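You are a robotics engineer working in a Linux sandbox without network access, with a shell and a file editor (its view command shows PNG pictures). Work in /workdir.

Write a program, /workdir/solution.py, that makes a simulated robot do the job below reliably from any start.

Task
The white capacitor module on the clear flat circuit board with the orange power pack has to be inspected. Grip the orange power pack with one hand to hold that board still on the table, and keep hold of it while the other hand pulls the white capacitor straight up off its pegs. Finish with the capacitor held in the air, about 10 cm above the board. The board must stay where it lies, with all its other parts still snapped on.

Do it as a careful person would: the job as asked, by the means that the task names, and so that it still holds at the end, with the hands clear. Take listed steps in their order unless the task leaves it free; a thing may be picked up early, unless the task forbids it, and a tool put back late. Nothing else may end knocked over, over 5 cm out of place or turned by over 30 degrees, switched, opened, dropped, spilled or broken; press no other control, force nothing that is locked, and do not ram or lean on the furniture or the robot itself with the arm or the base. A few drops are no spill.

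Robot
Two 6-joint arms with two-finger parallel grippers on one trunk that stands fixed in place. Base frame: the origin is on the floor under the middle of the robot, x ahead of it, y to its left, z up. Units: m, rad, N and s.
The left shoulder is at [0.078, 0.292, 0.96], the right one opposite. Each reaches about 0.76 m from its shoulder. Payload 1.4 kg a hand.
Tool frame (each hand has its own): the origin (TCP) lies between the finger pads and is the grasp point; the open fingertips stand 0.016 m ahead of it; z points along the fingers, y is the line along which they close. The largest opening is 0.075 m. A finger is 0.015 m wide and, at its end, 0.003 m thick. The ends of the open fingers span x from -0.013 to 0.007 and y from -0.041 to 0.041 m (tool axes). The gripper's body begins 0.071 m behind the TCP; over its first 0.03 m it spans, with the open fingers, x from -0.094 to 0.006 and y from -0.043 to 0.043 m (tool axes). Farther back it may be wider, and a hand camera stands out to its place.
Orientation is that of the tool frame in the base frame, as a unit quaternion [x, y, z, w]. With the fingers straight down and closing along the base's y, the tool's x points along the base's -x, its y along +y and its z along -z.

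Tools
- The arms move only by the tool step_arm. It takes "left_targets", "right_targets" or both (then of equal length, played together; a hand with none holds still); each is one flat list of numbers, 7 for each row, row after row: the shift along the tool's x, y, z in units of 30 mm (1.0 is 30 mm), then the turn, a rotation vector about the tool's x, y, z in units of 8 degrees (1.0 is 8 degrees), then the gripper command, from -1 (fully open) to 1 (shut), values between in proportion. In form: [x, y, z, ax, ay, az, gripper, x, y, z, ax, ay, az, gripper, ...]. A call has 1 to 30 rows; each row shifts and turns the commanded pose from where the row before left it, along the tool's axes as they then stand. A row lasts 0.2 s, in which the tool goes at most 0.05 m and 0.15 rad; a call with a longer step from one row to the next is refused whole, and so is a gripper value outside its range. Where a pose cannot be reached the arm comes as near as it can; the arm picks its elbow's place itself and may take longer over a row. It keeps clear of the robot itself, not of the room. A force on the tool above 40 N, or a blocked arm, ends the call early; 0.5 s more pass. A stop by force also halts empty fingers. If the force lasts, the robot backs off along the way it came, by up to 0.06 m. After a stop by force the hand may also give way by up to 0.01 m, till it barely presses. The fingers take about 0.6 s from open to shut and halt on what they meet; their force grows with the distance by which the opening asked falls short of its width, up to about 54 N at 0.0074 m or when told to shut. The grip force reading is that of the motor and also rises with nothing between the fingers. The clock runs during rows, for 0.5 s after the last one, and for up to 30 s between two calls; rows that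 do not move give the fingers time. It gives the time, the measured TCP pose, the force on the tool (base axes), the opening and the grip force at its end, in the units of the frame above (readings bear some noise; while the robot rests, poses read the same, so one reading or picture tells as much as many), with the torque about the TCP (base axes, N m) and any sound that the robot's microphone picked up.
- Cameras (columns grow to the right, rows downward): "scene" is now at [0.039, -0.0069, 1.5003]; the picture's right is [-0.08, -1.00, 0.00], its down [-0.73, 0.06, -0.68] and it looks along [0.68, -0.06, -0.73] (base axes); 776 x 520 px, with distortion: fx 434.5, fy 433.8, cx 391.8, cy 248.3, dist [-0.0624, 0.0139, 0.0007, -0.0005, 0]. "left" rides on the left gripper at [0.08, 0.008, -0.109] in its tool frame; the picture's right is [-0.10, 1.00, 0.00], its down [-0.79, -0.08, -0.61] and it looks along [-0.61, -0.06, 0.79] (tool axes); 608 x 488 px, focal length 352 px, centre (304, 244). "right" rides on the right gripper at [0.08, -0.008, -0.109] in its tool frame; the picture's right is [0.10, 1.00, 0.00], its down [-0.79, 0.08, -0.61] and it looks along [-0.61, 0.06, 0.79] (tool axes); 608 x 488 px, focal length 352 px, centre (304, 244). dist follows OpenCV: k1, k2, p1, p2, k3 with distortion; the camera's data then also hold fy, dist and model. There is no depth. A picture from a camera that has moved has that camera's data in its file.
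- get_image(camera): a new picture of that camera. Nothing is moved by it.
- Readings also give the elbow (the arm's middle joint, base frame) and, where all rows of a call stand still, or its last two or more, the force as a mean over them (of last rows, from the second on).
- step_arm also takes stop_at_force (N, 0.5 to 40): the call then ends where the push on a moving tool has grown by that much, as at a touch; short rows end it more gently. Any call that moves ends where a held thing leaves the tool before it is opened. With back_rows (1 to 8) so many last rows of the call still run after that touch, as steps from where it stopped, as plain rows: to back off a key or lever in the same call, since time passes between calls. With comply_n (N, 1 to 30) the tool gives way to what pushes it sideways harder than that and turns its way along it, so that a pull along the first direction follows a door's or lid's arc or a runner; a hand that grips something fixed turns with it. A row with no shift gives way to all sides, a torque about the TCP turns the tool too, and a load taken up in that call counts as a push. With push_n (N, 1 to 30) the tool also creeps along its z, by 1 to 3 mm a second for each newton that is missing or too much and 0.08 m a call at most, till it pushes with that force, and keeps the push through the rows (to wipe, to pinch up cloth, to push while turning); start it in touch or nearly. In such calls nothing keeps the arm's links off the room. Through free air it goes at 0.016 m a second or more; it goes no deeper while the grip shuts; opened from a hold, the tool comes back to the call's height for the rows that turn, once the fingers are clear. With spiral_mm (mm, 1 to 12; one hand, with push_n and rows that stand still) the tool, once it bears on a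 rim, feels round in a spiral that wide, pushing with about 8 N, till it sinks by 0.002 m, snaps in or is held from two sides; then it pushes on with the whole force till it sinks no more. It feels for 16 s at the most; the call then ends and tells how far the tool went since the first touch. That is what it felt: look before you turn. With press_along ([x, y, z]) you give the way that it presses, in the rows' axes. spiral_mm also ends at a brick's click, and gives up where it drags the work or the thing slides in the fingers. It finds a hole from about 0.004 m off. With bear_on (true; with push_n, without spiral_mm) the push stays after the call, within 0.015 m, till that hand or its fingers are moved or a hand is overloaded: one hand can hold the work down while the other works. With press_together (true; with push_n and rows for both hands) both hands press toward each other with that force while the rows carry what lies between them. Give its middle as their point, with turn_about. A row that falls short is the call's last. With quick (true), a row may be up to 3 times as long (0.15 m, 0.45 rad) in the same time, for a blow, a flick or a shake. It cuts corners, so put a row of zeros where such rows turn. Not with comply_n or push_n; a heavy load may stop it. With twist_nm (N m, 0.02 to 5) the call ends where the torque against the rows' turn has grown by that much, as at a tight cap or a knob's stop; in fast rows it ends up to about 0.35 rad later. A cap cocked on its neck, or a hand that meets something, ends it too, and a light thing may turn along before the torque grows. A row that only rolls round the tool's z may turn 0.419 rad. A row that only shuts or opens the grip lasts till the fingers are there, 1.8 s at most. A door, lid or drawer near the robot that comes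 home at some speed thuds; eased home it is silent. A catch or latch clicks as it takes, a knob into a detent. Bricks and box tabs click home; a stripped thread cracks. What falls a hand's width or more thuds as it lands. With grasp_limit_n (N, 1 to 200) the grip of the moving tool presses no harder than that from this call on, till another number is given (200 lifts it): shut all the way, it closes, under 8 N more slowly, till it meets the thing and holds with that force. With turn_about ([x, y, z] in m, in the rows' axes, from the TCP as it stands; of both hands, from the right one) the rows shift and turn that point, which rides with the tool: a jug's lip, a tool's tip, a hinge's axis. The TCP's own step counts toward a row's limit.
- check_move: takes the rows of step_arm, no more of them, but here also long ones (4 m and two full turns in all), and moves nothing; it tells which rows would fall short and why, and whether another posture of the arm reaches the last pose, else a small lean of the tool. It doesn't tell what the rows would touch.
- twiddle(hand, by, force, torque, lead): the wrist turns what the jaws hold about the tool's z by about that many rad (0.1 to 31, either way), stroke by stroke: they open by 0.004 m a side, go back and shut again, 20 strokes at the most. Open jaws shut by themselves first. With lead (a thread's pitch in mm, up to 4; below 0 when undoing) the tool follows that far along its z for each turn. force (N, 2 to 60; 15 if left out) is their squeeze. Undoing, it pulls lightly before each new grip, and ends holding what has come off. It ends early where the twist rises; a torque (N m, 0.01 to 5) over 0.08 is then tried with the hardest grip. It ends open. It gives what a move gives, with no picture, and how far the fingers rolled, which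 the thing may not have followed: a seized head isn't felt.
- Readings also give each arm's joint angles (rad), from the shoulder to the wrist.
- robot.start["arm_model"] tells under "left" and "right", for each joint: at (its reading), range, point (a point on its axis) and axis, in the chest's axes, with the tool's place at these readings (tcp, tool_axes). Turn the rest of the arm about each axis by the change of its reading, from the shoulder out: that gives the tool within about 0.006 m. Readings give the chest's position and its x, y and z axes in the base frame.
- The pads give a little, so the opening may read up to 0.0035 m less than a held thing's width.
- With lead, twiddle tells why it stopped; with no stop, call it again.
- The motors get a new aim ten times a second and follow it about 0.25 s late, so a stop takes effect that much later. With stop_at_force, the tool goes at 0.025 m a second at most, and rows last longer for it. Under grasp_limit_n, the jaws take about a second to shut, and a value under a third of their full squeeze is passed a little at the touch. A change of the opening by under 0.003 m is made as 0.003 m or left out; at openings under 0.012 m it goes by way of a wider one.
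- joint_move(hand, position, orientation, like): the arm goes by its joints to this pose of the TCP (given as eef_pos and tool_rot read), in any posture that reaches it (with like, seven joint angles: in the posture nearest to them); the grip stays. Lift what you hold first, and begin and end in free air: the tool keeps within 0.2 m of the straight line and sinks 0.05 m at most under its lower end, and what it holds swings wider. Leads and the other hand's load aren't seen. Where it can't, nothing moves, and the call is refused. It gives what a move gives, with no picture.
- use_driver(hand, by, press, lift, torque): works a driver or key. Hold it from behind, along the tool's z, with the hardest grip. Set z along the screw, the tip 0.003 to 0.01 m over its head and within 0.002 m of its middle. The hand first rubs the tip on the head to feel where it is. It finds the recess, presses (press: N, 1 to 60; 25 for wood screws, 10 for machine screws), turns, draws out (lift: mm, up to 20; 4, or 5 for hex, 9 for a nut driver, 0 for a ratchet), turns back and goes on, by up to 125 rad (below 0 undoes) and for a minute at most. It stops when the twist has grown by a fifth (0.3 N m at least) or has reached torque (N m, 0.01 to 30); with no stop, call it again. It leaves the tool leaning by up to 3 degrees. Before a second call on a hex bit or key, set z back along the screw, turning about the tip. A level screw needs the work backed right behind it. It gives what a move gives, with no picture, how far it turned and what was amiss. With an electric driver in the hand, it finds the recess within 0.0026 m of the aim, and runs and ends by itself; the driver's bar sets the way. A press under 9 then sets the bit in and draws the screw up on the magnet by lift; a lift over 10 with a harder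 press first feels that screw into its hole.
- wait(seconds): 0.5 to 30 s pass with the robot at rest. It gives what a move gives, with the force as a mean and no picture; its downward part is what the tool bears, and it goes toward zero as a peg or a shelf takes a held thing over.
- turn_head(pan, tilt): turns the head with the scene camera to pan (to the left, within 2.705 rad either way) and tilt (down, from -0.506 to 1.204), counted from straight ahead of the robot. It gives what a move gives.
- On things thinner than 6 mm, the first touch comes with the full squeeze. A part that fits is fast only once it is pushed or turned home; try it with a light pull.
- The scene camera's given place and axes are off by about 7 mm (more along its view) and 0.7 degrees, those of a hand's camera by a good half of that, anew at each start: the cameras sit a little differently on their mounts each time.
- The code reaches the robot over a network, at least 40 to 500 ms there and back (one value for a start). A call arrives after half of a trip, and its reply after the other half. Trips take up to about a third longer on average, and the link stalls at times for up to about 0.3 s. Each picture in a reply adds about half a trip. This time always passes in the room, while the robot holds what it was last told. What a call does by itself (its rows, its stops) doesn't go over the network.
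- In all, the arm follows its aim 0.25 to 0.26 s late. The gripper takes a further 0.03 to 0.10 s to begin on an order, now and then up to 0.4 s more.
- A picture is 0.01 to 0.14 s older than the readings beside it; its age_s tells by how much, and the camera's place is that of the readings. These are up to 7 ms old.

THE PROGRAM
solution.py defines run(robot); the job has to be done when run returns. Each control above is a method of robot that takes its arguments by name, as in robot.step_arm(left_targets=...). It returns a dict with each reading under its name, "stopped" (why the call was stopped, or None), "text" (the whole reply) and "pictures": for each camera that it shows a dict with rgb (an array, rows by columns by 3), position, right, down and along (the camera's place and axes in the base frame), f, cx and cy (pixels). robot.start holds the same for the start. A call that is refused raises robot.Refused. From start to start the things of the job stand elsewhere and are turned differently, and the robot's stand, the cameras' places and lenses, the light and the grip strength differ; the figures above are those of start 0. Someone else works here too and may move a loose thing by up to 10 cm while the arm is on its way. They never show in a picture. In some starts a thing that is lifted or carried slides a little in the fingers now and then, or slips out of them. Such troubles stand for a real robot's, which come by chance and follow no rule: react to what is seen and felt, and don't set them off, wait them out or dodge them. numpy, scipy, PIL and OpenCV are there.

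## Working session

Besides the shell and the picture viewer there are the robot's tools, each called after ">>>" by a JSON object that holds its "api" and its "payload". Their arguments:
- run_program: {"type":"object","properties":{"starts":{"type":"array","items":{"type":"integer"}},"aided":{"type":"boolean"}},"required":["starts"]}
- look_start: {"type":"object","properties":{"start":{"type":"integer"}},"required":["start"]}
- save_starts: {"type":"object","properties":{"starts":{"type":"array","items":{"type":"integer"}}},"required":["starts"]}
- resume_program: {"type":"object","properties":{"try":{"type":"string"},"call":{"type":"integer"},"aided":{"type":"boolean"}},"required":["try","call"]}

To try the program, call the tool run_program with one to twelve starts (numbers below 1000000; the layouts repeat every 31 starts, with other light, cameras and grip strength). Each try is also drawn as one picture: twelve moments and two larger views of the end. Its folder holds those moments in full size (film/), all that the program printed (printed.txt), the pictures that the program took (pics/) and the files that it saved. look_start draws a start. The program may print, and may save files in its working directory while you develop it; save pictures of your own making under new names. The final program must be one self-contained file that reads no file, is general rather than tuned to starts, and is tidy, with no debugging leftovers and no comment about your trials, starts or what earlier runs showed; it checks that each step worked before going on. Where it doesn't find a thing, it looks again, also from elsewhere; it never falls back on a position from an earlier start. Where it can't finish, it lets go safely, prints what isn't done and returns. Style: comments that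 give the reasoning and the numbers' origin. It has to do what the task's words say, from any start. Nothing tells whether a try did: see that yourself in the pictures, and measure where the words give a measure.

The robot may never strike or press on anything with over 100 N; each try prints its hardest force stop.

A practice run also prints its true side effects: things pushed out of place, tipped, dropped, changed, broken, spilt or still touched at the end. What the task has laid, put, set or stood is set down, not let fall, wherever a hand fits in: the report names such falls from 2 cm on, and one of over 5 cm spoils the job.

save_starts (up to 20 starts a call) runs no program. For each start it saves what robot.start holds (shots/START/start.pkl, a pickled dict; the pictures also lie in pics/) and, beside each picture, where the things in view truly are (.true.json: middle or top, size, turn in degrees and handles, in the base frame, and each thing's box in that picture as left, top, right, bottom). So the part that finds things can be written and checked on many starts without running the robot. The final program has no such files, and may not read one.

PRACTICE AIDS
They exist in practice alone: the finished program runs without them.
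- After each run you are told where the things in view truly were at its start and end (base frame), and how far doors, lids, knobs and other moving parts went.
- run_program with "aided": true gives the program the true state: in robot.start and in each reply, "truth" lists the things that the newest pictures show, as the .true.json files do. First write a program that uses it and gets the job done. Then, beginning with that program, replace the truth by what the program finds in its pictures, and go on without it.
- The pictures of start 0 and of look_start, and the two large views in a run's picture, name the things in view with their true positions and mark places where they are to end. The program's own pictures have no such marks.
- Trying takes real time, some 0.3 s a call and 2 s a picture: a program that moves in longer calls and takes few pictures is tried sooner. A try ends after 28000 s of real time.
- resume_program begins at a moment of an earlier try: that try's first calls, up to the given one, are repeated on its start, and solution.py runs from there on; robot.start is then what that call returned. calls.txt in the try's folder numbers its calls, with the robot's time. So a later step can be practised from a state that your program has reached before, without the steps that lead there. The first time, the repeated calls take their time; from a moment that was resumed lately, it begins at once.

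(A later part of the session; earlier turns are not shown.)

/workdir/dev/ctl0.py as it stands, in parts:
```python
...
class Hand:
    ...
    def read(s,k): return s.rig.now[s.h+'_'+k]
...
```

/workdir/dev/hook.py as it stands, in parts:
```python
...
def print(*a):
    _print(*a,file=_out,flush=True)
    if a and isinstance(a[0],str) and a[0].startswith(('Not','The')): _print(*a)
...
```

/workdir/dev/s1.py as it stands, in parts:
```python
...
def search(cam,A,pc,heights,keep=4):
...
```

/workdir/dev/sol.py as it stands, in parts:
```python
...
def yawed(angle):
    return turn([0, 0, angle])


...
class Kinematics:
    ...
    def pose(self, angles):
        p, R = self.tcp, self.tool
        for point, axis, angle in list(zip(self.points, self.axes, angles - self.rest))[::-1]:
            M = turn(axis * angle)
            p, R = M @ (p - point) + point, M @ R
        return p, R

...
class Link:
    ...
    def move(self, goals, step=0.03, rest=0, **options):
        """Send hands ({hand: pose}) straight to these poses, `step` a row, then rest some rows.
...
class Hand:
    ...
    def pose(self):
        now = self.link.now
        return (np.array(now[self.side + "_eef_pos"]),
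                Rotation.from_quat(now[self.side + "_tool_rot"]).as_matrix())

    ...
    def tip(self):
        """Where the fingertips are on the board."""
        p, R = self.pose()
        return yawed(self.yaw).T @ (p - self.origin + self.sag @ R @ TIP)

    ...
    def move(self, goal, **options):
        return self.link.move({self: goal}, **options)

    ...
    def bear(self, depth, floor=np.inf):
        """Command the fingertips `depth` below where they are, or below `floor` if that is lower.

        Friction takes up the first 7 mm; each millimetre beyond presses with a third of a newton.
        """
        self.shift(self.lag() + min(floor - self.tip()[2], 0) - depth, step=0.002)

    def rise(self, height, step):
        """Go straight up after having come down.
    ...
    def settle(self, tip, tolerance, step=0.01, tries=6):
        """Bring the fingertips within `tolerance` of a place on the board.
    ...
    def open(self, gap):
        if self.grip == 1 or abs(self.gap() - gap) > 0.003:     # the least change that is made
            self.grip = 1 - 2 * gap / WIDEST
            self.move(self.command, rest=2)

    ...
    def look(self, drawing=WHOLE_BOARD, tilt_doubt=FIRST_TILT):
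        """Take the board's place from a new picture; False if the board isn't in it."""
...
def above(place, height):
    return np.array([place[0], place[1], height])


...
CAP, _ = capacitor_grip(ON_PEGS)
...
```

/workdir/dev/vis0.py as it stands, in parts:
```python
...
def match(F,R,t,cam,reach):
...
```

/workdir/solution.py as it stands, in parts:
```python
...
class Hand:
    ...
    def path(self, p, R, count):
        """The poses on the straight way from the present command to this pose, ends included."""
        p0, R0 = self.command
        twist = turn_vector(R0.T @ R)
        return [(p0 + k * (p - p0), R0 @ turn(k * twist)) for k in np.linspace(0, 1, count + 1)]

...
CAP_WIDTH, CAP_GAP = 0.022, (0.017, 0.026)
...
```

```bash
cd /workdir && cat > dev/closing3.py <<'E'
import sys,glob,re
for d in sorted(glob.glob(sys.argv[1])):
    L=open(d+'/trace.txt').read().split('\n')
    L2=[l for l in L if re.match(r'\d+ L ',l) or '!!' in l or 'lean left' in l]
    for i,l in enumerate(L2):
        m=re.search(r'gap ([\d.]+)',l)
        if m and float(m.group(1))<30:
            print('==',d,[x for x in L2[:i] if 'lean' in x][-1])
            j=i-1
            if '!!' in L2[j]: j-=1
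            for x in L2[j:i+7]: print(re.sub(r' +',' ',x)[:120])
            break
E
python dev/closing3.py 'runs/061_*'
```

```text
== runs/061_start152    lean left 16
38 L tip [-3.2 98.5 8.2] lag [ 0.9 -2.3 7.7] rot [ 0. 0.2 -0. ] F [ 1.3 -0.9 1.2] gap 36.0 0.1 t 36.6
40 L tip [-3.2 98.2 7.9] lag [ 1.1 -2.6 7.4] rot [ 0. 0.3 -0. ] F [-1.9 0.2 1.5] gap 22.3 1.5 t 42.7
42 L tip [-3. 98.1 7. ] lag [ 1.3 -2.6 14. ] rot [ 0. 0.3 -0. ] F [-1.2 0.2 3.7] gap 22.3 1.9 t 44.1
44 L tip [-2.6 98.2 6.5] lag [ 1.6 -2.4 13.5] rot [-0.1 0.2 0.1] F [ 0. -1.5 4.3] gap 22.1 6.6 t 46.8
46 L tip [-2.8 98.1 6.5] lag [ 1.5 -2.5 13.5] rot [-0.2 0.3 0.1] F [ 0.1 -0.4 4.7] gap 21.5 18.2 t 48.3
48 L tip [-2.6 98. 6.5] lag [ 1.7 -2.5 13.5] rot [-0.2 0.2 0.1] F [ 2.4 -2.9 5.3] gap 21.1 51.4 t 49.8
 !! 50 ['heard: pop']
50 L tip [-3.6 97.6 11.3] lag [-2.4 1.8 -8.7] rot [-0.3 0.8 0.1] F [-3.7 0.8 -1.4] gap 21.1 51.1 t 51.9
== runs/061_start153    lean left 16
48 L tip [-3.2 97.2 6.4] lag [ 7. -3.6 5.6] rot [-0.3 -0.3 0.2] F [2.3 0.8 0.5] gap 35.9 0.1 t 45.7
50 L tip [-3.7 98.2 5.9] lag [ 6.3 -2.8 5.1] rot [ 0.1 -0.3 0.1] F [1.1 0.2 2.3] gap 22.4 1.5 t 47.4
52 L tip [-3.5 98.4 5.4] lag [ 6.4 -2.6 13. ] rot [ 0.2 -0.4 0.2] F [ 0.7 -0.2 4. ] gap 22.4 1.5 t 49.2
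54 L tip [-3.2 98.7 5.2] lag [ 6.6 -2.2 12.8] rot [ 0.1 -0.2 0.2] F [-3. 2. 2.9] gap 22.1 4.2 t 52.2
56 L tip [-3.3 98.6 5.2] lag [ 6.6 -2.3 12.8] rot [ 0.1 -0.2 0.2] F [-3.1 1.3 3. ] gap 21.6 18.5 t 53.9
58 L tip [-3.3 98.6 5.2] lag [ 6.6 -2.3 12.8] rot [ 0.1 -0.2 0.2] F [-3.7 0.5 2.8] gap 21.3 53.2 t 55.5
 !! 60 ['heard: pop']
60 L tip [-1.9 97.7 9.6] lag [-5.1 1.8 -8.4] rot [-0.1 -0.4 0.1] F [-0.5 0.5 -2.6] gap 21.3 53.2 t 58.0
== runs/061_start154    lean left 26
43 L tip [-2.9 97.6 6. ] lag [ 3.7 -0.1 6.4] rot [ 0.2 -0.1 -0.2] F [-0.7 1.5 1.7] gap 36.0 0.1 t 52.8
45 L tip [-3.3 98.6 5.7] lag [3.1 0.7 6.1] rot [ 0.3 -0.2 -0.1] F [-1. 0.9 1.6] gap 22.4 1.8 t 59.5
47 L tip [-3.4 98.4 5.4] lag [ 3. 0.5 13.2] rot [ 0.4 -0.2 -0.1] F [-2.7 2.7 3.8] gap 22.4 1.9 t 61.7
49 L tip [-3.3 98.6 5.4] lag [ 3.1 0.7 13.2] rot [ 0.3 -0.2 -0.1] F [-0.4 0.6 4.5] gap 22.0 4.1 t 64.7
 !! 51 ['heard: pop']
51 L tip [-3.1 98.6 5.5] lag [ 3.2 0.7 13.2] rot [ 0.4 -0.4 -0.1] F [0.9 1.1 4.8] gap 21.6 18.3 t 66.7
53 L tip [-3.1 98.5 5.5] lag [ 3.2 0.6 13.2] rot [ 0.4 -0.4 -0.1] F [0.7 0. 4.7] gap 21.2 51.3 t 68.8
55 L tip [-0.7 98.3 12.4] lag [-1. 0.1 -6.3] rot [ 0. -0.8 0.1] F [ 2. -3. -0.3] gap 21.2 50.4 t 71.5
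== runs/061_start155    lean left 16
40 L tip [-3.8 97.3 4.6] lag [ 1.9 -2.1 3.1] rot [-0.2 -0. 0. ] F [ 3.1 -0.4 1.5] gap 36.0 0.1 t 45.4
 !! 42 ['heard: pop']
42 L tip [-3.8 97.5 4.6] lag [ 1.8 -1.9 3.1] rot [-0.2 -0. 0. ] F [ 1.9 -0.9 1.6] gap 22.3 1.7 t 51.8
44 L tip [-3.7 97.5 3.9] lag [ 1.9 -1.8 12.8] rot [-0.2 -0. 0. ] F [ 0.2 -0.1 4.6] gap 22.3 2.1 t 54.1
46 L tip [-3.4 97.5 3.8] lag [ 2.1 -1.7 12.7] rot [-0.2 -0. 0. ] F [-0.9 -0.1 5.1] gap 22.1 4.7 t 57.0
48 L tip [-3.6 97.3 3.8] lag [ 2. -2. 12.7] rot [-0.2 -0. 0. ] F [ 2.2 -0.3 5. ] gap 21.6 19.0 t 58.9
50 L tip [-3.4 97.5 3.8] lag [ 2.1 -1.7 12.7] rot [-0.3 -0.1 0.1] F [0.9 0. 5.7] gap 21.1 51.9 t 60.8
52 L tip [-2.9 95.2 11.6] lag [-0.7 -0.2 -4.9] rot [-0.5 0.2 -0.1] F [ 0.2 -0.7 -1. ] gap 21.1 51.8 t 63.2
54 L tip [-4.1 97.1 26.8] lag [-2.4 1. -9.7] rot [-0.1 0.6 0.1] F [-0.4 -0.1 -2.6] gap 21.1 52.4 t 65.7
== runs/061_start156    lean left 14
38 L tip [-2.9 98.4 5.5] lag [ 1.8 -0.6 6. ] rot [-0.1 0.1 -0.2] F [-0.6 -0.4 1.7] gap 36.0 0.1 t 35.9
 !! 40 ['heard: pop']
40 L tip [-3.9 98.5 5. ] lag [ 0.9 -0.9 5.5] rot [-0. 0.3 -0.2] F [-3.5 0.7 0.5] gap 22.4 1.7 t 37.4
42 L tip [-3.8 98.6 4.3] lag [ 0.9 -0.8 12.8] rot [-0. 0.3 -0.2] F [-2.1 0.1 4.2] gap 22.4 1.9 t 38.9
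44 L tip [-3.9 98.1 4.4] lag [ 1. -1.3 12.9] rot [-0. 0.2 -0.3] F [-0.4 -1.2 4.5] gap 22.1 4.7 t 41.4
46 L tip [-3.9 98.2 4.3] lag [ 1. -1.2 12.8] rot [ 0.1 0.3 -0.3] F [ 0. -1.2 4.9] gap 21.5 19.6 t 42.9
48 L tip [-3.8 98.3 4.3] lag [ 1. -1.1 12.8] rot [ 0.1 0.3 -0.3] F [-0.9 0. 5.1] gap 21.1 55.0 t 44.4
50 L tip [-4.2 97. 9.5] lag [-0.9 -0.2 -7.6] rot [ 0.1 0.3 -0.4] F [ 0.6 -0.4 -2.2] gap 21.1 55.7 t 46.5
52 L tip [-6.5 99.7 26.6] lag [ -3.8 1.4 -10.5] rot [ 0.4 0.8 -0.4] F [-0.9 0.1 -1.9] gap 21.1 54.9 t 48.6
== runs/061_start157    lean left 18
44 L tip [-3. 98. 8.3] lag [ 2.3 -0.6 7.8] rot [-0. 0. -0.1] F [ 0.9 -0.1 2.5] gap 36.0 0.2 t 39.3
46 L tip [-3.2 97.6 8.1] lag [ 2.3 -1. 7.6] rot [-0.1 0.2 -0.1] F [-0.7 -0.5 1.6] gap 22.4 1.5 t 40.8
48 L tip [-3. 97.6 6.8] lag [ 2.5 -0.9 13.8] rot [-0.1 0.2 -0.1] F [-4.7 2.3 5.1] gap 22.4 2.2 t 42.2
50 L tip [-2.9 97.4 6.8] lag [ 2.6 -1.1 13.8] rot [-0.2 0.1 -0.2] F [ 0.8 -0.2 4.5] gap 22.0 4.6 t 44.7
52 L tip [-3. 97.3 6.8] lag [ 2.6 -1.2 13.8] rot [-0.2 0.1 -0.2] F [ 0.4 -1.3 5.7] gap 21.3 19.2 t 46.2
54 L tip [-3. 97.3 6.8] lag [ 2.6 -1.2 13.8] rot [-0.2 0.1 -0.2] F [0.9 0. 4.2] gap 21.0 55.2 t 47.6
 !! 56 ['heard: pop']
56 L tip [-4.9 96.9 13.3] lag [-4.2 0.2 -7.4] rot [ 0.1 0.4 -0.4] F [-5.8 2.9 -2. ] gap 21.0 55.0 t 49.9
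== runs/061_start158    lean left 18
41 L tip [-3.3 97.3 6.1] lag [ 1.9 -3.6 6.9] rot [-0. 0.3 -0.2] F [ 0.2 -0.6 1.6] gap 36.0 0.1 t 38.8
43 L tip [-3.8 97.7 5.5] lag [ 1.3 -3.5 6.3] rot [ 0.1 0.4 -0.3] F [ 0.4 -0.2 2.2] gap 22.3 1.5 t 45.2
45 L tip [-3.3 97.7 4.7] lag [ 1.7 -3.3 12.7] rot [ 0.1 0.3 -0.1] F [ 2.3 -0.9 5.7] gap 22.3 1.8 t 46.7
 !! 47 ['heard: pop']
47 L tip [-3.2 97.7 4.7] lag [ 1.8 -3.3 12.7] rot [ 0.1 0.3 -0.3] F [-2.1 -0.8 4.4] gap 22.0 6.5 t 49.5
49 L tip [-3.1 97.4 4.8] lag [ 2. -3.5 12.8] rot [-0. 0.2 -0.3] F [ 2.4 -0.7 5.2] gap 21.4 18.9 t 51.0
51 L tip [-3.1 97.5 4.7] lag [ 2. -3.4 12.7] rot [-0. 0.2 -0.3] F [-3.3 0.8 4.3] gap 21.2 49.9 t 52.6
53 L tip [-5. 96. 9.8] lag [-3.2 1.4 -7.6] rot [ 0.1 0.6 -0.5] F [-2.6 2. -1.3] gap 21.2 50.0 t 54.8
== runs/061_start159    lean left 16
38 L tip [-4.3 98.6 4.6] lag [ 0.4 -2.5 5.6] rot [0.4 0.5 0.2] F [-1. -0.4 1.1] gap 35.9 0.0 t 34.6
40 L tip [-4.4 98.1 4.3] lag [ 0.5 -2.9 5.3] rot [0.2 0.6 0.2] F [-4.1 1.5 1. ] gap 22.2 1.6 t 40.6
42 L tip [-4.6 98.1 3.3] lag [ 0.3 -3. 12.5] rot [0.4 0.6 0.1] F [-4.4 2.5 3.3] gap 22.2 1.2 t 42.2
44 L tip [-4.5 98.1 3.4] lag [ 0.4 -3. 12.6] rot [0.3 0.5 0.2] F [-1.9 0.1 3.9] gap 22.0 4.3 t 44.8
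46 L tip [-4.5 98.1 3.4] lag [ 0.4 -3. 12.6] rot [0.3 0.5 0.1] F [-0.8 0.2 4.2] gap 21.5 17.0 t 46.3
48 L tip [-4.4 98.1 3.4] lag [ 0.5 -3. 12.6] rot [0.3 0.5 0.1] F [-1. -0.3 3.2] gap 21.3 49.0 t 47.7
 !! 50 ['heard: pop']
50 L tip [-4.1 95.5 12.5] lag [ 0.7 0.8 -3.5] rot [ 0.2 0.5 -0. ] F [ 8.9 -4.6 -1.1] gap 21.3 48.1 t 49.8
== runs/061_start160    lean left 14
38 L tip [-4.4 98.1 6.6] lag [ 1.8 -0.7 8.2] rot [0.2 0.4 0.2] F [-0.6 0.3 1.4] gap 36.0 0.0 t 36.5
40 L tip [-3.7 98.3 6.2] lag [ 2.3 -0.4 7.8] rot [0.1 0.1 0.1] F [ 2.8 -0.9 2.2] gap 22.4 1.4 t 38.0
42 L tip [-3.5 98.2 5.2] lag [ 2.5 -0.4 12.5] rot [0.1 0.1 0.1] F [5.9 0.1 5.1] gap 22.4 2.3 t 39.3
44 L tip [-3.4 98.2 5.1] lag [ 2.6 -0.3 12.4] rot [0.1 0.1 0.1] F [2.8 0. 3.8] gap 22.1 3.7 t 41.9
46 L tip [-3.6 98.1 5.2] lag [ 2.5 -0.5 12.5] rot [0.1 0.1 0.1] F [ 2. -0.3 4.8] gap 21.5 17.8 t 43.4
48 L tip [-3.6 98.1 5.2] lag [ 2.5 -0.5 12.5] rot [0.1 0.1 0.1] F [1.9 0.3 4.6] gap 21.1 48.6 t 44.9
 !! 50 ['heard: pop']
50 L tip [-3.8 99.2 10.1] lag [-3. 1.4 -7.6] rot [0.3 0.5 0.1] F [ 3.2 -1.1 -3.2] gap 21.1 48.0 t 47.0
== runs/061_start161    lean left 18
38 L tip [-2.5 97.1 7.4] lag [ 3.2 -1.3 7. ] rot [-0.1 0.3 -0.2] F [1.4 0.3 1.2] gap 35.9 0.1 t 38.0
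40 L tip [-2.7 97.6 6.6] lag [ 2.8 -1. 6.2] rot [ 0.1 0.2 -0.2] F [-0.1 -0.6 1.4] gap 22.4 1.4 t 39.6
42 L tip [-2.5 98.2 4.8] lag [ 2.8 -0.3 11.8] rot [-0.1 0.1 -0.2] F [-1.6 -0.6 5.1] gap 22.4 2.1 t 41.2
44 L tip [-2.6 97.8 4.9] lag [ 2.8 -0.7 11.9] rot [-0. 0.1 -0.3] F [-1.9 0. 3.7] gap 22.1 4.0 t 43.8
46 L tip [-2.6 97.9 5. ] lag [ 2.8 -0.6 12. ] rot [-0.2 0.1 -0.2] F [ 2.9 -0.9 4.8] gap 21.6 19.0 t 45.4
48 L tip [-2.6 97.7 4.9] lag [ 2.8 -0.8 11.9] rot [-0. 0.1 -0.3] F [-0.7 0. 2.5] gap 21.3 53.1 t 47.0
 !! 50 ['heard: pop']
50 L tip [-2.4 97.7 10.5] lag [-2.6 0.8 -6.3] rot [ 0.2 0. -0.2] F [ 2.2 -0.6 -1.4] gap 21.3 52.7 t 49.2
== runs/061_start175    lean left 24
57 L tip [-3.5 98.5 6.1] lag [2.9 0.3 7.2] rot [0.1 0.3 0. ] F [ 2.8 -1. 2.5] gap 36.1 0.0 t 59.1
 !! 59 ['heard: pop']
59 L tip [-2.4 97.9 6. ] lag [4. 0.1 7.1] rot [-0.2 0.1 -0. ] F [ 4.3 -0.9 2.4] gap 22.4 1.9 t 60.9
61 L tip [-2.2 98. 5.5] lag [ 4.1 0.3 13. ] rot [-0.2 -0. -0. ] F [ 6.1 -1.3 4.9] gap 22.4 2.0 t 62.6
63 L tip [-2. 98. 5.6] lag [ 4.3 0.3 13.1] rot [-0.1 -0.2 -0.1] F [ 2.6 -1. 5. ] gap 22.1 4.9 t 65.6
65 L tip [-1.9 97.9 5.7] lag [ 4.4 0.3 13.2] rot [-0.1 -0.2 -0.1] F [ 2.2 -0.7 4.4] gap 21.6 19.6 t 67.4
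67 L tip [-1.8 97.8 5.5] lag [ 4.6 0.2 13. ] rot [ 0. -0.2 0. ] F [ 1.9 -1. 5.2] gap 21.3 53.6 t 69.1
69 L tip [ 1.2 96.6 14.6] lag [-1.5 -0.3 -3.9] rot [-0.2 -0.4 0.1] F [ 0.3 -1. -2.1] gap 21.3 52.9 t 71.5
71 L tip [-1.2 98.3 26.1] lag [ -4.1 0.4 -12.4] rot [0.3 0.3 0.1] F [-0.5 -0.6 -2.8] gap 21.3 53.1 t 73.9
== runs/061_start177    lean left 26
40 L tip [-1.6 97.7 7.1] lag [ 2.7 -2.2 6.7] rot [ 0.3 -0.1 -0.4] F [ 0. -0.3 1.9] gap 36.0 0.0 t 42.9
42 L tip [-1.2 98. 6.9] lag [ 3. -1.7 6.5] rot [ 0.3 -0.1 -0.3] F [-0.4 -0.6 2. ] gap 22.3 1.3 t 44.9
44 L tip [-1.1 97.7 5.8] lag [ 3.1 -2. 12.8] rot [ 0.3 -0.3 -0.2] F [ 2.9 -1.5 3.7] gap 22.3 1.6 t 46.6
 !! 46 ['heard: pop']
46 L tip [-1. 97.7 5.7] lag [ 3.2 -2. 12.7] rot [ 0.3 -0.5 -0.3] F [ 1.6 -1.2 4.7] gap 22.1 5.4 t 49.5
48 L tip [-1.1 97.5 5.7] lag [ 3.2 -2.2 12.7] rot [ 0.4 -0.4 -0.4] F [ 0. -0.1 3.1] gap 21.6 18.2 t 51.3
50 L tip [-0.8 97.7 5.7] lag [ 3.4 -1.9 12.7] rot [ 0.4 -0.5 -0.4] F [ 1.1 -1.3 4.1] gap 21.1 50.8 t 53.0
52 L tip [ 0.9 95.6 11.6] lag [-1.2 0.5 -6.8] rot [ 0.3 -0.7 -0.4] F [-5.6 1.9 -1.4] gap 21.1 51.4 t 55.3
```

```bash
cd /workdir && cat > dev/popstat.py <<'E'
import sys,glob,re,os,collections,hashlib
rows=collections.defaultdict(list)
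for d in sorted(glob.glob('runs/*')):
    if not os.path.exists(d+'/trace.txt'): continue
    src=open(d+'/solution.py').read()
    key=' / '.join(l.strip().split('#')[0].strip() for l in src.split('\n') if re.search(r'open\(CAP_W|squeeze\((6|3|4|5|2|8),|bear\(0.013',l))
    L=open(d+'/trace.txt').read().split('\n')
    st=None
    for i,l in enumerate(L):
        if '!!' in l and 'pop' in l:
            m=re.search(r'(\d+) ([LR]) tip \[(.*?)\] lag \[(.*?)\].*gap ([\d.]+) ([\d.]+)',L[i+1])
            if m and m.group(2)=='L':
                f=float(m.group(6)); lag=float(m.group(4).split()[2])
                st='pull' if lag<0 else 'touch' if f<3 else '6' if f<10 else '20' if f<30 else 'full'
                break
    rows[(d[5:8],key)].append(st)
for k,v in rows.items():
    if len(v)>2: print(k,dict(collections.Counter(v)))
E
python dev/popstat.py
```

```text
('014', 'self.holder.squeeze(5, 12) / hand.squeeze(6, 20, 200)') {'6': 7, 'full': 1}
('015', 'self.holder.squeeze(5, 12) / hand.squeeze(6, 20, 200)') {'pull': 4, '6': 8}
('025', 'self.holder.squeeze(5, 10) / hand.squeeze(6, 20, 200)') {'6': 2, 'pull': 4, 'full': 2}
('030', 'hand.open(CAP_WIDTH) / hand.squeeze(6, 20, 200) / hand.squeeze(6, 20, 200)') {'pull': 5, 'touch': 1}
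('031', 'hand.open(CAP_WIDTH) / hand.squeeze(6, 20, 200) / hand.squeeze(6, 20, 200)') {'touch': 2, 'pull': 4}
('045', 'hand.open(CAP_WIDTH) / hand.bear(0.0135, place[2]) / hand.squeeze(6, 20, 200)') {'pull': 2, None: 2}
('049', 'hand.open(CAP_WIDTH) / hand.bear(0.0135, place[2]) / hand.squeeze(6, 20, 200)') {'pull': 3, '6': 1}
('053', 'hand.open(CAP_WIDTH) / hand.bear(0.0135, place[2]) / hand.squeeze(6, 20, 200)') {'pull': 3}
('055', 'hand.open(CAP_WIDTH) / hand.bear(0.0135, place[2]) / hand.squeeze(6, 20, 200)') {'pull': 7, '6': 1, 'touch': 3, 'full': 1}
('060', 'hand.open(CAP_WIDTH) / hand.bear(0.0135, place[2]) / hand.squeeze(6, 20, 200)') {'pull': 2, '20': 1, 'full': 1, '6': 1}
('061', 'hand.open(CAP_WIDTH) / hand.bear(0.0135, place[2]) / hand.squeeze(6, 20, 200)') {'pull': 6, '20': 1, 'touch': 3, '6': 2}
```

```bash
cd /workdir && ls runs | awk -F_ '{print $1}' | uniq -c | awk '{printf "%s:%s ",$2,$1}'; echo; for f in e9 e10 e11 e12 e13 e14 e15 e16; do echo "--- $f"; head -30 dev/$f.py; done | cut -c1-150 | head -150
```

```text
003:1 004:1 005:1 006:1 007:3 008:3 009:1 010:1 011:1 012:1 013:1 014:8 015:12 016:1 017:1 018:1 019:1 020:1 021:1 022:1 023:1 024:1 025:8 026:1 027:1 028:1 029:1 030:6 031:6 032:1 033:1 034:1 035:1 036:1 037:1 038:1 039:1 040:1 041:1 042:1 043:1 044:1 045:4 046:1 047:1 048:1 049:4 050:12 051:12 052:7 053:3 054:1 055:12 056:12 057:1 058:1 059:1 060:5 061:12 062:12 
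--- e9
_TRUTH=False
def exp(job):
    h=job.puller; rng=np.random.default_rng(SEED); lift=Job.lift; drops=[0]; find=Lookalike.find
    def f(self,view,near):
        t0=_tm.process_time(); r=find(self,view,near)
        _print('find',None if r is None else (r[:3]*1e3,np.degrees(r[3:]),round(self.best_near(view,r,0)[0],2)),round(_tm.process_time()-t0,1),len(_LO
    Lookalike.find=f
    def l(self):
        ok=lift(self); _print('lift',ok,len(_LOG),round(h.gap()*1e3,1))
        if ok and drops[0]<N:
            drops[0]+=1
            h.swing=rng.uniform(-1,1)*SW
            p=CAP+np.r_[rng.uniform(-1,1,2)*OFF,rng.uniform(0.03,0.1)]; h.plan_lean(p); h.lean+=rng.uniform(-1,1)*TILT
            h.move(h.goal(p),rest=1); _print('drop at',h.tip()*1e3,round(np.degrees(h.swing)))
            h.open(0.03); h.squeeze(200)
            return False if drops[0]%2 else True
        return ok
    Job.lift=l
    for k in range(3):
        try:
            job.take_capacitor(); _print('done',job.link.unsnapped); break
        except GiveUp as e: _print('GiveUp',e); job.let_go(); break
--- e10
_TRUTH=False
def exp(job):
    h=job.puller; L=job.link
    for k,(dv,w) in enumerate(TRIALS):
        place=np.array([CAP[0],CAP[1]+dv*1e-3,w*1e-3])
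        if k or MOVE_FIRST:
            h.settle(above(place,0.03),[0.006,0.002,0.006],step=0.005,tries=3)
            h.settle(place,[0.003,0.0007,0.001],step=0.004,tries=6)
        out=[h.tip()*1e3]
        def note(n): out.append(f'{n}:{L.unsnapped} g{h.gap()*1e3:.1f} v{h.tip()[1]*1e3:.1f} w{h.tip()[2]*1e3:.1f}')
        close(h,note)
        _print('CYC',k,*out)
        if L.unsnapped: break
        h.open(0.036); h.rise(0.015,0.005)
        if L.unsnapped: _print('popped on release'); break
--- e11
_TRUTH=False
def exp(job):
    h=job.puller; L=job.link; rng=np.random.default_rng(SEED)
    for k in range(N):
        place=np.array([CAP[0],CAP[1]+rng.uniform(-1,1)*0.0004,W*1e-3])
        h.roll=ROLLS[k]
        if k or ROLLS[k]: h.settle(above(place,0.04),1e-4,step=0.005,tries=2)
        if k or ROLLS[k]: h.settle(above(place,0.032),[0.006,0.003,0.006],step=0.005,tries=3)
        if k%4==3: h.look(tilt_doubt=0.01)
        ok=h.settle(place,TOL,step=0.004,tries=8)
        out=[int(ok),h.tip()*1e3]
        def note(n): out.append(f'{n}{L.unsnapped} {h.gap()*1e3:.1f} {h.tip()[1]*1e3:.1f} {h.tip()[2]*1e3:.1f}')
        close(h,note)
        _print(k,*out)
        if L.unsnapped: break
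        h.squeeze(6); h.bear(0.003); h.open(0.036); h.rise(0.015,0.005)
        if L.unsnapped: _print('popped on release'); break
--- e12
_TRUTH=False
_cal=Job.calibrate; _hov=Job.hover; _n=[0]
def _fake(job,seed):
    rng=np.random.default_rng(seed); a=rng.uniform(0,2*np.pi); d=np.array([np.cos(a),np.sin(a),0])*rng.uniform(0.06,0.1); y=rng.uniform(-1,1)*0.25
    if d[0]>0.04: d[0]=0.04
    for h in job.hands: h.origin=h.origin+d; h.yaw+=y
    _print('fake',d*1e3,round(np.degrees(y)),len(_LOG))
def _seed(job): return int(abs(job.link.robot.start['left_eef_pos'][0])*1e4)
def cal(self): _cal(self); _fake(self,_seed(self))
def hov(self):
    _hov(self); _n[0]+=1; _print('hovered',len(_LOG))
    if _n[0]==1: _fake(self,_seed(self)+1)
Job.calibrate=cal; Job.hover=hov
--- e13
_TRUTH=False
def exp(job):
    h=job.holder; L=job.link; R=L.robot
    p,M=h.pose()
    def lags(tag):
        out=[]
        for dz in (0.03,-0.03,0.03):
            h.shift(dz,step=0.006); out.append((h.pose()[0]-h.command[0])*1e3)
        _print(tag,*out)
    r=R.check_move(right_targets=h.rows(p+[0.06,0,0],M,6)); _print({k:v for k,v in r.items() if k!='pictures'})
    r=R.check_move(right_targets=h.rows(p+[-0.06,0,0],M,6)); _print({k:v for k,v in r.items() if k!='pictures'})
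    r=L.call('joint_move',hand='right',position=list(p),orientation=list(Rotation.from_matrix(M).as_quat()),like=L.now['right_joint angles'])
    _print([l for l in r['text'].split('\n') if not l.startswith(('left','right_','chest','head'))],(h.pose()[0]-p)*1e3)
    h.command=(p,M)
    h.move((p+[-0.08,0,0.01],M)); lags('after')
--- e14
_TRUTH=False
def exp(job):
    h=job.holder; L=job.link; rng=np.random.default_rng(SEED)
    for k in range(N):
        place=PACK+rng.uniform(-1,1,3)*[0.001,0.0007,0.001]+[0,0,DW*1e-3]
        if k:
            h.settle(above(place,0.05),[0.012,0.006,0.012],step=0.005,tries=3)
            h.move(h.goal(above(place,0.032)),step=0.005)
            h.settle(above(place,0.032),[0.006,0.003,0.006],step=0.005,tries=3)
            if k%3==0: h.look(tilt_doubt=0.01)
        ok=h.settle(place,[0.003,0.0015,0.002],step=0.004,tries=8)
        out=[int(ok),h.tip()*1e3,round((h.pose()[0]-h.command[0])[2]*1e3)]
        def note(n): out.append(f'{n}{L.unsnapped} {h.gap()*1e3:.1f} '+' '.join(f'{x*1e3:.1f}' for x in h.tip()[[0,2]]))
        relax(h); note('r')
        h.squeeze(10); note('s')
        h.bear(0.016); h.squeeze(15); note('b')
        _print(k,*out)
        if L.unsnapped: break
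        h.relax(); h.open(min(h.gap()+0.008,WIDEST)); h.rise(0.03,0.005); h.open(WIDEST); h.open(PACK_OPENING)
        if L.unsnapped: _print('popped on release'); break
--- e15
_TRUTH=False
def exp(job):
    h=job.holder; L=job.link; rng=np.random.default_rng(SEED)
    for k,w in enumerate(WS):
        place=np.array([-0.075,-0.087,w*1e-3])
        if k:
            h.settle(above(place,0.05),[0.012,0.006,0.012],step=0.005,tries=3)
            h.move(h.goal(above(place,0.032)),step=0.005)
            h.settle(above(place,0.032),[0.006,0.003,0.006],step=0.005,tries=3)
            h.look(tilt_doubt=0.01)
        ok=h.settle(place,[0.003,0.0015,0.001],step=0.004,tries=8)
        out=[int(ok),h.tip()*1e3,round(h.lag()*1e3)]
        def note(n): out.append(f'| {n}{L.unsnapped} g{h.gap()*1e3:.1f} w{h.tip()[2]*1e3:.1f}')
        h.relax(); note('r')
        h.squeeze(10); note('s')
        h.bear(0.016); h.squeeze(15); note('b')
        h.release(); note('o')
        h.rise(0.03,0.005); h.open(WIDEST); h.open(PACK_OPENING)
        T={t['name']:t for t in L.picture('right') and L.call('get_image',camera='right')['truth']}
        _print(k,w,*out,[(T[n]['centre'],T[n]['yaw']) for n in('power pack','jack plug') if n in T])
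        if L.unsnapped: _print('popped'); break
--- e16

_faults=Job.faults
def _ff(self):
    h=self.puller
    def watch(tag):
        p0=h.pose()[0]; out=[]
        lag=(p0-h.command[0])*1e3; rot=np.degrees(turn_vector(h.pose()[1]@h.command[1].T))
        for k in range(5):
            self.link.call('wait',seconds=2.5); out.append(round(float(np.linalg.norm(h.pose()[0]-p0))*1e3,1))
        _print(tag,'lag',lag,'rot',rot,'drift',out,(h.pose()[0]-p0)*1e3)
    watch('as left')
    h.move(h.pose(),step=0.004,rest=2)
    watch('centred')
    return _faults(self)
Job.faults=_ff
```

```bash
cd /workdir && for d in runs/0{2,3,4}*; do if grep -q "def close" $d/solution.py 2>/dev/null; then echo "=== $d"; sed -n '/^def close/,/^[a-zA-Z_]/p' $d/solution.py | head -8 | cut -c1-170; cut -c1-150 $d/printed.txt | head -14; fi; done | head -150
```

```text
=== runs/032_start76
def close(h,note):
    for g in (0.0285,0.025,0.0218):
        h.grip=1-2*g/WIDEST; h.move(h.command,rest=1)
    note('touch')
    h.bear(0.012,SURFACE); note('bear')
    h.squeeze(6,20,200); note('sq')
_TRUTH=False
CYC 0 [-3.2 97.7  6.2] touch:1 g22.2 v98.2 w4.9 t40.8 bear:1 g22.2 v98.2 w4.4 t42.3 sq:1 g21.1 v98.6 w4.4 t48.1
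=== runs/033_start65
def close(h,note):
    for g in (0.0285,0.025,0.0218):
        h.grip=1-2*g/WIDEST; h.move(h.command,rest=1)
    note('touch')
    h.bear(0.012,SURFACE); note('bear')
    h.squeeze(6,20,200); note('sq')
_TRUTH=False
CYC 0 [ 15.8 150.2   2.4] touch:0 g22.4 v150.7 w1.7 t43.6 bear:1 g21.3 v150.8 w0.8 t45.8 sq:1 g21.3 v150.4 w1.1 t51.2
=== runs/039_start73
def close(h,note):
    h.open(0.0222); note('touch')
_TRUTH=False
CYC 0 [-4.1 97.9  9. ] touch:0 g22.2 v97.8 w8.9
CYC 1 [-4.6 99.2  7. ] touch:0 g22.2 v98.4 w7.2
CYC 2 [-3.8 97.   9.1] touch:0 g22.2 v97.1 w8.8
CYC 3 [-4.2 99.7  9. ] touch:0 g22.6 v98.5 w9.4
CYC 4 [-4.8 96.5  7.5] touch:0 g22.6 v96.3 w7.5
CYC 5 [ -4.5 100.7   8.7] touch:1 g22.6 v99.5 w9.0
=== runs/040_start76
def close(h,note):
    h.open(0.0222); note('touch')
_TRUTH=False
CYC 0 [-3.  97.6  8.3] touch:0 g22.2 v97.6 w6.9
CYC 1 [-4.3 98.8  8.1] touch:0 g22.6 v96.5 w8.4
CYC 2 [-4.7 97.1  9.6] touch:0 g22.6 v97.0 w9.7
CYC 3 [-3.6 98.6  9.8] touch:0 g22.6 v98.0 w9.1
CYC 4 [-3.3 96.6  8.4] touch:0 g22.6 v96.7 w8.3
CYC 5 [-3.2 97.1  6.8] touch:0 g22.6 v97.0 w6.7
CYC 6 [-3.9 99.5  6.2] touch:0 g22.6 v98.0 w6.6
CYC 7 [-4.1 97.3  8.6] touch:0 g22.6 v97.1 w8.7
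CYC 8 [-3.1 98.4  8.4] touch:0 g22.6 v98.4 w7.3
CYC 9 [-4.8 96.8  7.9] touch:0 g22.6 v97.2 w7.8
CYC 10 [-4.9 97.5  6.1] touch:0 g22.6 v97.6 w6.4
CYC 11 [-4.9 99.   6.7] touch:0 g22.6 v97.9 w6.9
CYC 12 [-4.2 97.3  5.4] touch:0 g22.6 v97.8 w5.3
CYC 13 [-4.9 99.   4.6] touch:0 g22.6 v98.2 w4.7
=== runs/041_start76
def close(h,note):
    h.open(0.0226); note('t')
    h.bear(0.0135,CAP[2]); note('b')
    h.squeeze(6,20,200); note('s')
_TRUTH=False
0 1 [-4.  98.   8.1] t0 22.9 98.0 5.7 b0 22.9 97.6 4.1 s1 21.1 97.9 4.2
=== runs/042_start76
def close(h,note):
    h.open(0.0226); note('t')
    h.bear(0.0135,CAP[2]); note('b')
    h.squeeze(6,20,200); note('s')
_TRUTH=False
0 1 [-3.7 97.9  8.9] t0 22.9 96.7 8.0 b0 22.9 96.6 5.4 s1 21.1 97.1 5.3
=== runs/043_start76
def close(h,note):
    h.open(0.0226); note('t')
    h.bear(0.0135,CAP[2]); note('b')
    h.squeeze(6,20,200); note('s')
_TRUTH=False
0 1 [-4.5 97.5  7. ] t1 22.9 96.8 7.0 b1 22.9 96.7 4.6 s1 21.1 95.4 4.6
```

```bash
cd /workdir && cat > dev/touch.py <<'E'
import sys,glob,re,os
import numpy as np
rows=[]
for d in sorted(glob.glob('runs/*')):
    if not os.path.exists(d+'/trace.txt'): continue
    if 'hand.open(CAP_WIDTH)' not in open(d+'/solution.py').read() or '_ST=' in open(d+'/solution.py').read(): continue
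    L=open(d+'/trace.txt').read().split('\n')
    ev=[];pop=False;lean=None
    for l in L:
        if 'lean left' in l: lean=int(l.split()[-1])
        if '!!' in l and 'pop' in l: pop=True
        m=re.search(r'(\d+) ([LR]) tip \[(.*?)\] lag \[(.*?)\].*gap ([\d.]+) ([\d.]+).* t ([\d.]+)',l)
        if m:
            if m.group(2)=='L': ev.append((int(m.group(1)),np.array(m.group(3).split(),float),np.array(m.group(4).split(),float),float(m.group(5)),float(m.group(6)),float(m.group(7)),pop,lean))
            pop=False
    for i,e in enumerate(ev):
        if e[3]<25:
            if i+4>=len(ev): break
            st=[k for k in range(i,min(i+7,len(ev))) if ev[k][6]]
            a=ev[i-1]
            rows.append((st[0]-i if st else 9,d[5:],a[0],e[7],a[1][1],e[1][1]-a[1][1],ev[i+4][1][1]-a[1][1],a[1][2],a[1][2]-ev[i+4][1][2],a[2][2],e[5]-a[5],e[3],e[4])); break
for r in sorted(rows): print('%d %s c%d lean%d v%.1f dv%+.1f %+.1f w%.1f sink%.1f lag%.0f dt%.1f g%.1f f%.1f'%r)
E
python dev/touch.py
```

```text
0 031_start65 c24 lean16 v97.1 dv+1.2 +1.5 w6.5 sink1.4 lag8 dt6.1 g22.4 f1.6
0 031_start76 c24 lean18 v97.7 dv+0.0 +0.1 w6.1 sink1.3 lag7 dt1.5 g22.2 f1.5
0 055_start133 c38 lean14 v98.5 dv+0.2 +0.3 w6.4 sink1.6 lag7 dt1.7 g22.4 f1.6
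0 055_start136 c52 lean22 v97.2 dv+1.2 +1.2 w6.4 sink0.6 lag6 dt1.6 g22.4 f1.9
0 055_start138 c38 lean18 v97.5 dv+0.6 +0.5 w6.1 sink2.0 lag7 dt6.4 g22.4 f1.0
0 061_start155 c40 lean16 v97.3 dv+0.2 +0.2 w4.6 sink0.8 lag3 dt6.4 g22.3 f1.7
0 061_start156 c38 lean14 v98.4 dv+0.1 -0.1 w5.5 sink1.2 lag6 dt1.5 g22.4 f1.7
0 061_start175 c57 lean24 v98.5 dv-0.6 -0.7 w6.1 sink0.6 lag7 dt1.8 g22.4 f1.9
1 030_start62 c34 lean16 v98.5 dv-1.0 -0.6 w5.1 sink1.1 lag-6 dt1.6 g22.2 f1.5
2 049_start36 c57 lean14 v98.9 dv-0.7 -1.5 w5.6 sink1.4 lag7 dt6.1 g22.3 f2.0
2 055_start132 c52 lean18 v97.1 dv+1.2 +1.2 w5.9 sink0.6 lag5 dt6.6 g22.3 f1.6
2 060_start147 c45 lean20 v98.7 dv-0.6 -0.6 w5.5 sink0.4 lag7 dt1.4 g22.4 f1.6
2 061_start158 c41 lean18 v97.3 dv+0.4 +0.2 w6.1 sink1.4 lag7 dt6.4 g22.3 f1.5
2 061_start177 c40 lean26 v97.7 dv+0.3 +0.0 w7.1 sink1.4 lag7 dt2.0 g22.3 f1.3
3 060_start144 c41 lean24 v98.0 dv+0.3 +0.2 w6.1 sink0.2 lag6 dt2.2 g22.3 f1.7
3 061_start154 c43 lean26 v97.6 dv+1.0 +0.9 w6.0 sink0.5 lag6 dt6.7 g22.4 f1.8
4 055_start135 c77 lean14 v98.6 dv-1.3 -1.1 w4.9 sink1.0 lag0 dt2.4 g22.2 f1.8
4 060_start146 c41 lean26 v97.9 dv-0.1 -0.5 w8.4 sink2.2 lag8 dt1.5 g22.3 f1.3
5 030_start61 c31 lean26 v98.5 dv-1.2 -1.2 w7.3 sink2.4 lag7 dt1.4 g22.3 f2.3
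5 030_start63 c29 lean14 v98.6 dv-1.1 -1.3 w7.5 sink1.9 lag8 dt1.6 g22.2 f1.3
5 030_start64 c24 lean18 v97.7 dv-1.1 -0.1 w7.8 sink2.5 lag7 dt1.3 g22.4 f1.7
5 030_start84 c27 lean26 v98.3 dv+0.0 -0.2 w5.7 sink0.3 lag5 dt1.4 g22.3 f1.8
5 031_start66 c24 lean16 v97.6 dv-0.1 -0.1 w7.5 sink2.3 lag7 dt6.0 g22.2 f2.0
5 031_start73 c24 lean14 v98.5 dv-0.6 -0.3 w7.1 sink2.5 lag7 dt1.5 g22.2 f1.8
5 031_start82 c27 lean24 v98.9 dv-1.2 -1.0 w6.0 sink1.0 lag9 dt1.5 g22.4 f1.7
5 045_start31 c38 lean16 v98.5 dv-1.5 -1.5 w7.1 sink3.6 lag4 dt1.5 g22.2 f1.3
5 045_start33 c42 lean18 v97.4 dv+0.5 +0.5 w6.6 sink0.5 lag12 dt6.0 g22.3 f2.0
5 049_start32 c54 lean14 v98.3 dv-0.4 -0.7 w6.5 sink1.2 lag7 dt1.5 g22.4 f1.7
5 049_start34 c59 lean16 v98.5 dv-0.5 -0.8 w6.8 sink1.2 lag8 dt6.4 g22.3 f1.7
5 049_start35 c58 lean16 v97.9 dv+0.2 +0.1 w5.4 sink0.7 lag6 dt1.9 g22.4 f1.2
5 053_start125 c42 lean14 v97.3 dv+0.0 +0.2 w5.3 sink1.5 lag6 dt1.5 g22.3 f2.0
5 053_start129 c41 lean14 v97.5 dv+0.8 +0.3 w7.0 sink1.9 lag7 dt1.5 g22.4 f1.4
5 053_start130 c46 lean18 v99.0 dv-1.6 -1.4 w5.8 sink0.5 lag4 dt1.6 g22.3 f1.0
5 055_start125 c38 lean14 v97.8 dv-0.1 -0.2 w6.5 sink1.9 lag8 dt1.4 g22.3 f1.7
5 055_start129 c51 lean14 v98.3 dv+0.2 +0.2 w7.1 sink1.2 lag8 dt1.5 g22.4 f1.5
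5 055_start131 c41 lean24 v98.0 dv-0.1 -0.2 w5.7 sink0.3 lag8 dt1.6 g22.2 f1.1
5 060_start142 c48 lean16 v97.4 dv+0.1 +0.3 w6.6 sink1.1 lag6 dt1.8 g22.3 f1.1
5 060_start143 c42 lean16 v98.0 dv-0.1 -0.4 w6.8 sink1.5 lag6 dt1.4 g22.3 f1.9
5 061_start152 c38 lean16 v98.5 dv-0.3 -0.5 w8.2 sink1.7 lag8 dt6.1 g22.3 f1.5
5 061_start153 c48 lean16 v97.2 dv+1.0 +1.4 w6.4 sink1.2 lag6 dt1.7 g22.4 f1.5
5 061_start157 c44 lean18 v98.0 dv-0.4 -0.7 w8.3 sink1.5 lag8 dt1.5 g22.4 f1.5
5 061_start159 c38 lean16 v98.6 dv-0.5 -0.5 w4.6 sink1.2 lag6 dt6.0 g22.2 f1.6
5 061_start160 c38 lean14 v98.1 dv+0.2 +0.0 w6.6 sink1.4 lag8 dt1.5 g22.4 f1.4
5 061_start161 c38 lean18 v97.1 dv+0.5 +0.6 w7.4 sink2.5 lag7 dt1.6 g22.4 f1.4
6 030_start60 c25 lean16 v97.3 dv+0.1 +0.0 w8.7 sink4.1 lag6 dt1.5 g22.3 f1.4
6 031_start81 c29 lean16 v98.6 dv-0.7 -0.6 w7.4 sink2.2 lag7 dt1.5 g22.2 f1.5
6 055_start130 c38 lean18 v98.4 dv+0.1 +0.1 w6.4 sink0.8 lag8 dt1.6 g22.3 f2.1
6 055_start134 c43 lean18 v97.1 dv+0.1 +0.4 w6.5 sink1.8 lag7 dt1.6 g22.4 f0.9
6 055_start137 c43 lean20 v97.4 dv-0.1 +0.0 w6.8 sink2.3 lag6 dt1.4 g22.3 f1.9
6 055_start139 c44 lean20 v98.7 dv-1.0 -1.8 w5.0 sink0.3 lag5 dt1.9 g22.3 f1.5
```

```bash
cd /workdir && cat > dev/e17.py <<'E'
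_TRUTH=False
def resnap(job):
    h=job.puller; L=job.link
    h.open(0.036); h.rise(0.015,0.005); h.open(0.013)
    h.settle(above(CAP,0.0125),[0.003,0.002,0.002],step=0.004)
    n=L.unsnapped
    for d in (0.02,0.03,0.04,0.05,0.06,0.08):
        h.bear(d); _print('press',d,L.unsnapped,h.tip()*1e3,L.now['left_force'])
        if L.unsnapped<n: break
    h.bear(0.005); h.rise(0.02,0.005); h.open(0.036)
def exp(job):
    job.link.unsnapped=1
    resnap(job)
    h=job.puller
    h.look(tilt_doubt=0.01)
    # slow push from one side
    for w in (0.009,):
        h.settle(above(CAP,w),[0.003,0.001,0.001],step=0.004,tries=8)
        for k in range(14):
            h.move((h.command[0]+yawed(h.yaw)@[0,-0.003,0],h.command[1]),step=0.0006)
            _print('side',job.link.unsnapped,h.tip()*1e3,(h.pose()[0]-h.command[0])@yawed(h.yaw)*1e3,np.array(job.link.now['left_force'])@yawed(h.yaw))
            if job.link.unsnapped: break
E
python dev/mkres.py 061_start155 42 dev/e17.py; sed -n 40,45p runs/061_start155/calls.txt | cut -c1-150
```

```text
40 45.4 s step_arm
41 45.6 s check_move
42 51.8 s step_arm
43 52.1 s check_move
44 54.1 s step_arm
45 54.4 s check_move
```

>>> {"api": "resume_program", "payload": {"try": "061_start155", "call": 42, "aided": true}}

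```text
start 155: the program ran to its end; ended at 98 s after 35 calls; force stops 0; side effects: power pack is still touched; picture: runs/063_start155/film.png
truly, at the start (base frame, m): power pack middle [0.508, -0.066, 0.816], turned 20.0 degrees; capacitor module middle [0.506, 0.142, 0.81], turned 20.0 degrees; short link middle [0.556, 0.13, 0.81], turned 20.0 degrees; tapped resistor middle [0.509, 0.054, 0.81], turned 20.0 degrees; upper medium link middle [0.552, 0.099, 0.817], turned 20.0 degrees; short link middle [0.548, 0.068, 0.81], turned 20.0 degrees; circuit board middle [0.54, 0.05, 0.804], turned 20.0 degrees; short link middle [0.523, 0.014, 0.817], turned 20.0 degrees; tapped resistor middle [0.588, 0.082, 0.81], turned 20.0 degrees; lower medium link middle [0.528, 0.001, 0.81], turned 20.0 degrees; jack plug middle [0.491, -0.05, 0.835], turned 20.0 degrees; short link middle [0.524, -0.03, 0.81], turned 20.0 degrees; short link middle [0.602, 0.043, 0.817], turned 20.0 degrees; lead middle [0.488, -0.085, 0.843]; tapped resistor middle [0.59, -0.006, 0.81], turned 20.0 degrees; short link middle [0.595, -0.019, 0.817], turned 20.0 degrees
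truly, at the end (base frame, m): power pack middle [0.51, -0.066, 0.816], turned 20.0 degrees; capacitor module middle [0.498, 0.145, 0.81], turned 19.0 degrees; jack plug middle [0.492, -0.05, 0.835], turned 20.0 degrees; lead middle [0.489, -0.085, 0.843]; short link middle [0.526, -0.03, 0.81], turned 20.0 degrees; short link middle [0.558, 0.13, 0.81], turned 20.0 degrees; slide switch module middle [0.559, -0.078, 0.817], turned 20.0 degrees; upper medium link middle [0.554, 0.099, 0.817], turned 20.0 degrees; lower medium link middle [0.53, 0.001, 0.81], turned 20.0 degrees; short link middle [0.525, 0.014, 0.817], turned 20.0 degrees; short link middle [0.55, 0.068, 0.81], turned 20.0 degrees; tapped resistor middle [0.511, 0.053, 0.81], turned 20.0 degrees; short link middle [0.597, -0.02, 0.817], turned 20.0 degrees; circuit board middle [0.542, 0.05, 0.804], turned 20.0 degrees; tapped resistor middle [0.59, 0.082, 0.81], turned 20.0 degrees; tapped resistor middle [0.592, -0.006, 0.81], turned 20.0 degrees
press 0.02 1 [-5.1 96.  10.5] [4.1, -1.4, 9.4]
press 0.03 1 [-4.6 96.3  8.4] [1.1, -0.5, 12.2]
press 0.04 1 [-4.3 96.1  7.6] [-2.2, 0.3, 15.8]
press 0.05 1 [-4.  96.3  7.1] [-1.6, -0.5, 20.3]
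press 0.06 1 [-4.4 95.5  6.4] [-5.9, 1.4, 23.6]
press 0.08 1 [-3.6 95.8  3.6] [-8.4, 2.4, 31.2]
side 1 [-2.8 96.   9.1] [-0.2  2.9  2.1] [-3.1  3.6 -0.4]
```

```bash
cd /workdir && cat > dev/e17.py <<'E'
_TRUTH=False
def exp(job):
    h=job.puller
    for w,s in ((0.009,1),(0.009,-1),(0.006,1),(0.006,-1)):
        h.settle(above(CAP,w+0.006),[0.003,0.002,0.003],step=0.004,tries=3)
        h.settle(above(CAP,w),[0.003,0.002,0.001],step=0.004,tries=8)
        h.open(0.027); c0=h.command; out=[]
        for k in range(7):
            h.move((h.command[0]+yawed(h.yaw)@[0,s*0.003,0],h.command[1]),step=0.0006)
            out.append('%.1f/%.1f/%.0f'%(h.tip()[1]*1e3,h.tip()[2]*1e3,(np.array(job.link.now['left_force'])@yawed(h.yaw))[1]))
            if job.link.unsnapped: break
        _print(w,s,job.link.unsnapped,*out)
        if job.link.unsnapped: break
        h.move(c0,step=0.003); h.open(0.036)
E
python dev/mkres.py 061_start155 40 dev/e17.py
```

```text
(no output)
```

>>> {"api": "resume_program", "payload": {"try": "061_start155", "call": 40, "aided": true}}

```text
start 155: the program ran to its end; ended at 70 s after 26 calls; force stops 0; side effects: power pack is still touched; picture: runs/064_start155/film.png
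truly, at the start (base frame, m): power pack middle [0.508, -0.066, 0.816], turned 20.0 degrees; capacitor module middle [0.506, 0.142, 0.81], turned 20.0 degrees; short link middle [0.556, 0.13, 0.81], turned 20.0 degrees; tapped resistor middle [0.509, 0.054, 0.81], turned 20.0 degrees; upper medium link middle [0.552, 0.099, 0.817], turned 20.0 degrees; short link middle [0.548, 0.068, 0.81], turned 20.0 degrees; circuit board middle [0.54, 0.05, 0.804], turned 20.0 degrees; short link middle [0.523, 0.014, 0.817], turned 20.0 degrees; tapped resistor middle [0.588, 0.082, 0.81], turned 20.0 degrees; lower medium link middle [0.528, 0.001, 0.81], turned 20.0 degrees; jack plug middle [0.491, -0.05, 0.835], turned 20.0 degrees; short link middle [0.524, -0.03, 0.81], turned 20.0 degrees; short link middle [0.602, 0.043, 0.817], turned 20.0 degrees; lead middle [0.488, -0.085, 0.843]; tapped resistor middle [0.59, -0.006, 0.81], turned 20.0 degrees; short link middle [0.595, -0.019, 0.817], turned 20.0 degrees
truly, at the end (base frame, m): power pack middle [0.509, -0.065, 0.816], turned 20.0 degrees; capacitor module middle [0.506, 0.143, 0.813], turned 20.0 degrees; jack plug middle [0.491, -0.049, 0.835], turned 20.0 degrees; lead middle [0.489, -0.084, 0.843]; short link middle [0.525, -0.029, 0.81], turned 20.0 degrees; short link middle [0.556, 0.131, 0.81], turned 20.0 degrees; slide switch module middle [0.558, -0.077, 0.817], turned 20.0 degrees; lower medium link middle [0.529, 0.002, 0.81], turned 20.0 degrees; upper medium link middle [0.552, 0.1, 0.817], turned 20.0 degrees; short link middle [0.524, 0.015, 0.817], turned 20.0 degrees; short link middle [0.549, 0.069, 0.81], turned 20.0 degrees; tapped resistor middle [0.509, 0.054, 0.81], turned 20.0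 degrees; short link middle [0.596, -0.018, 0.817], turned 20.0 degrees; tapped resistor middle [0.591, -0.005, 0.81], turned 20.0 degrees; circuit board middle [0.54, 0.051, 0.804], turned 20.0 degrees; tapped resistor middle [0.588, 0.083, 0.81], turned 20.0 degrees
0.009 1 1 99.1/6.6/-5 99.9/6.6/-5 100.2/6.5/-6 100.5/6.8/-5 100.8/6.7/-6 102.0/9.3/-6
```

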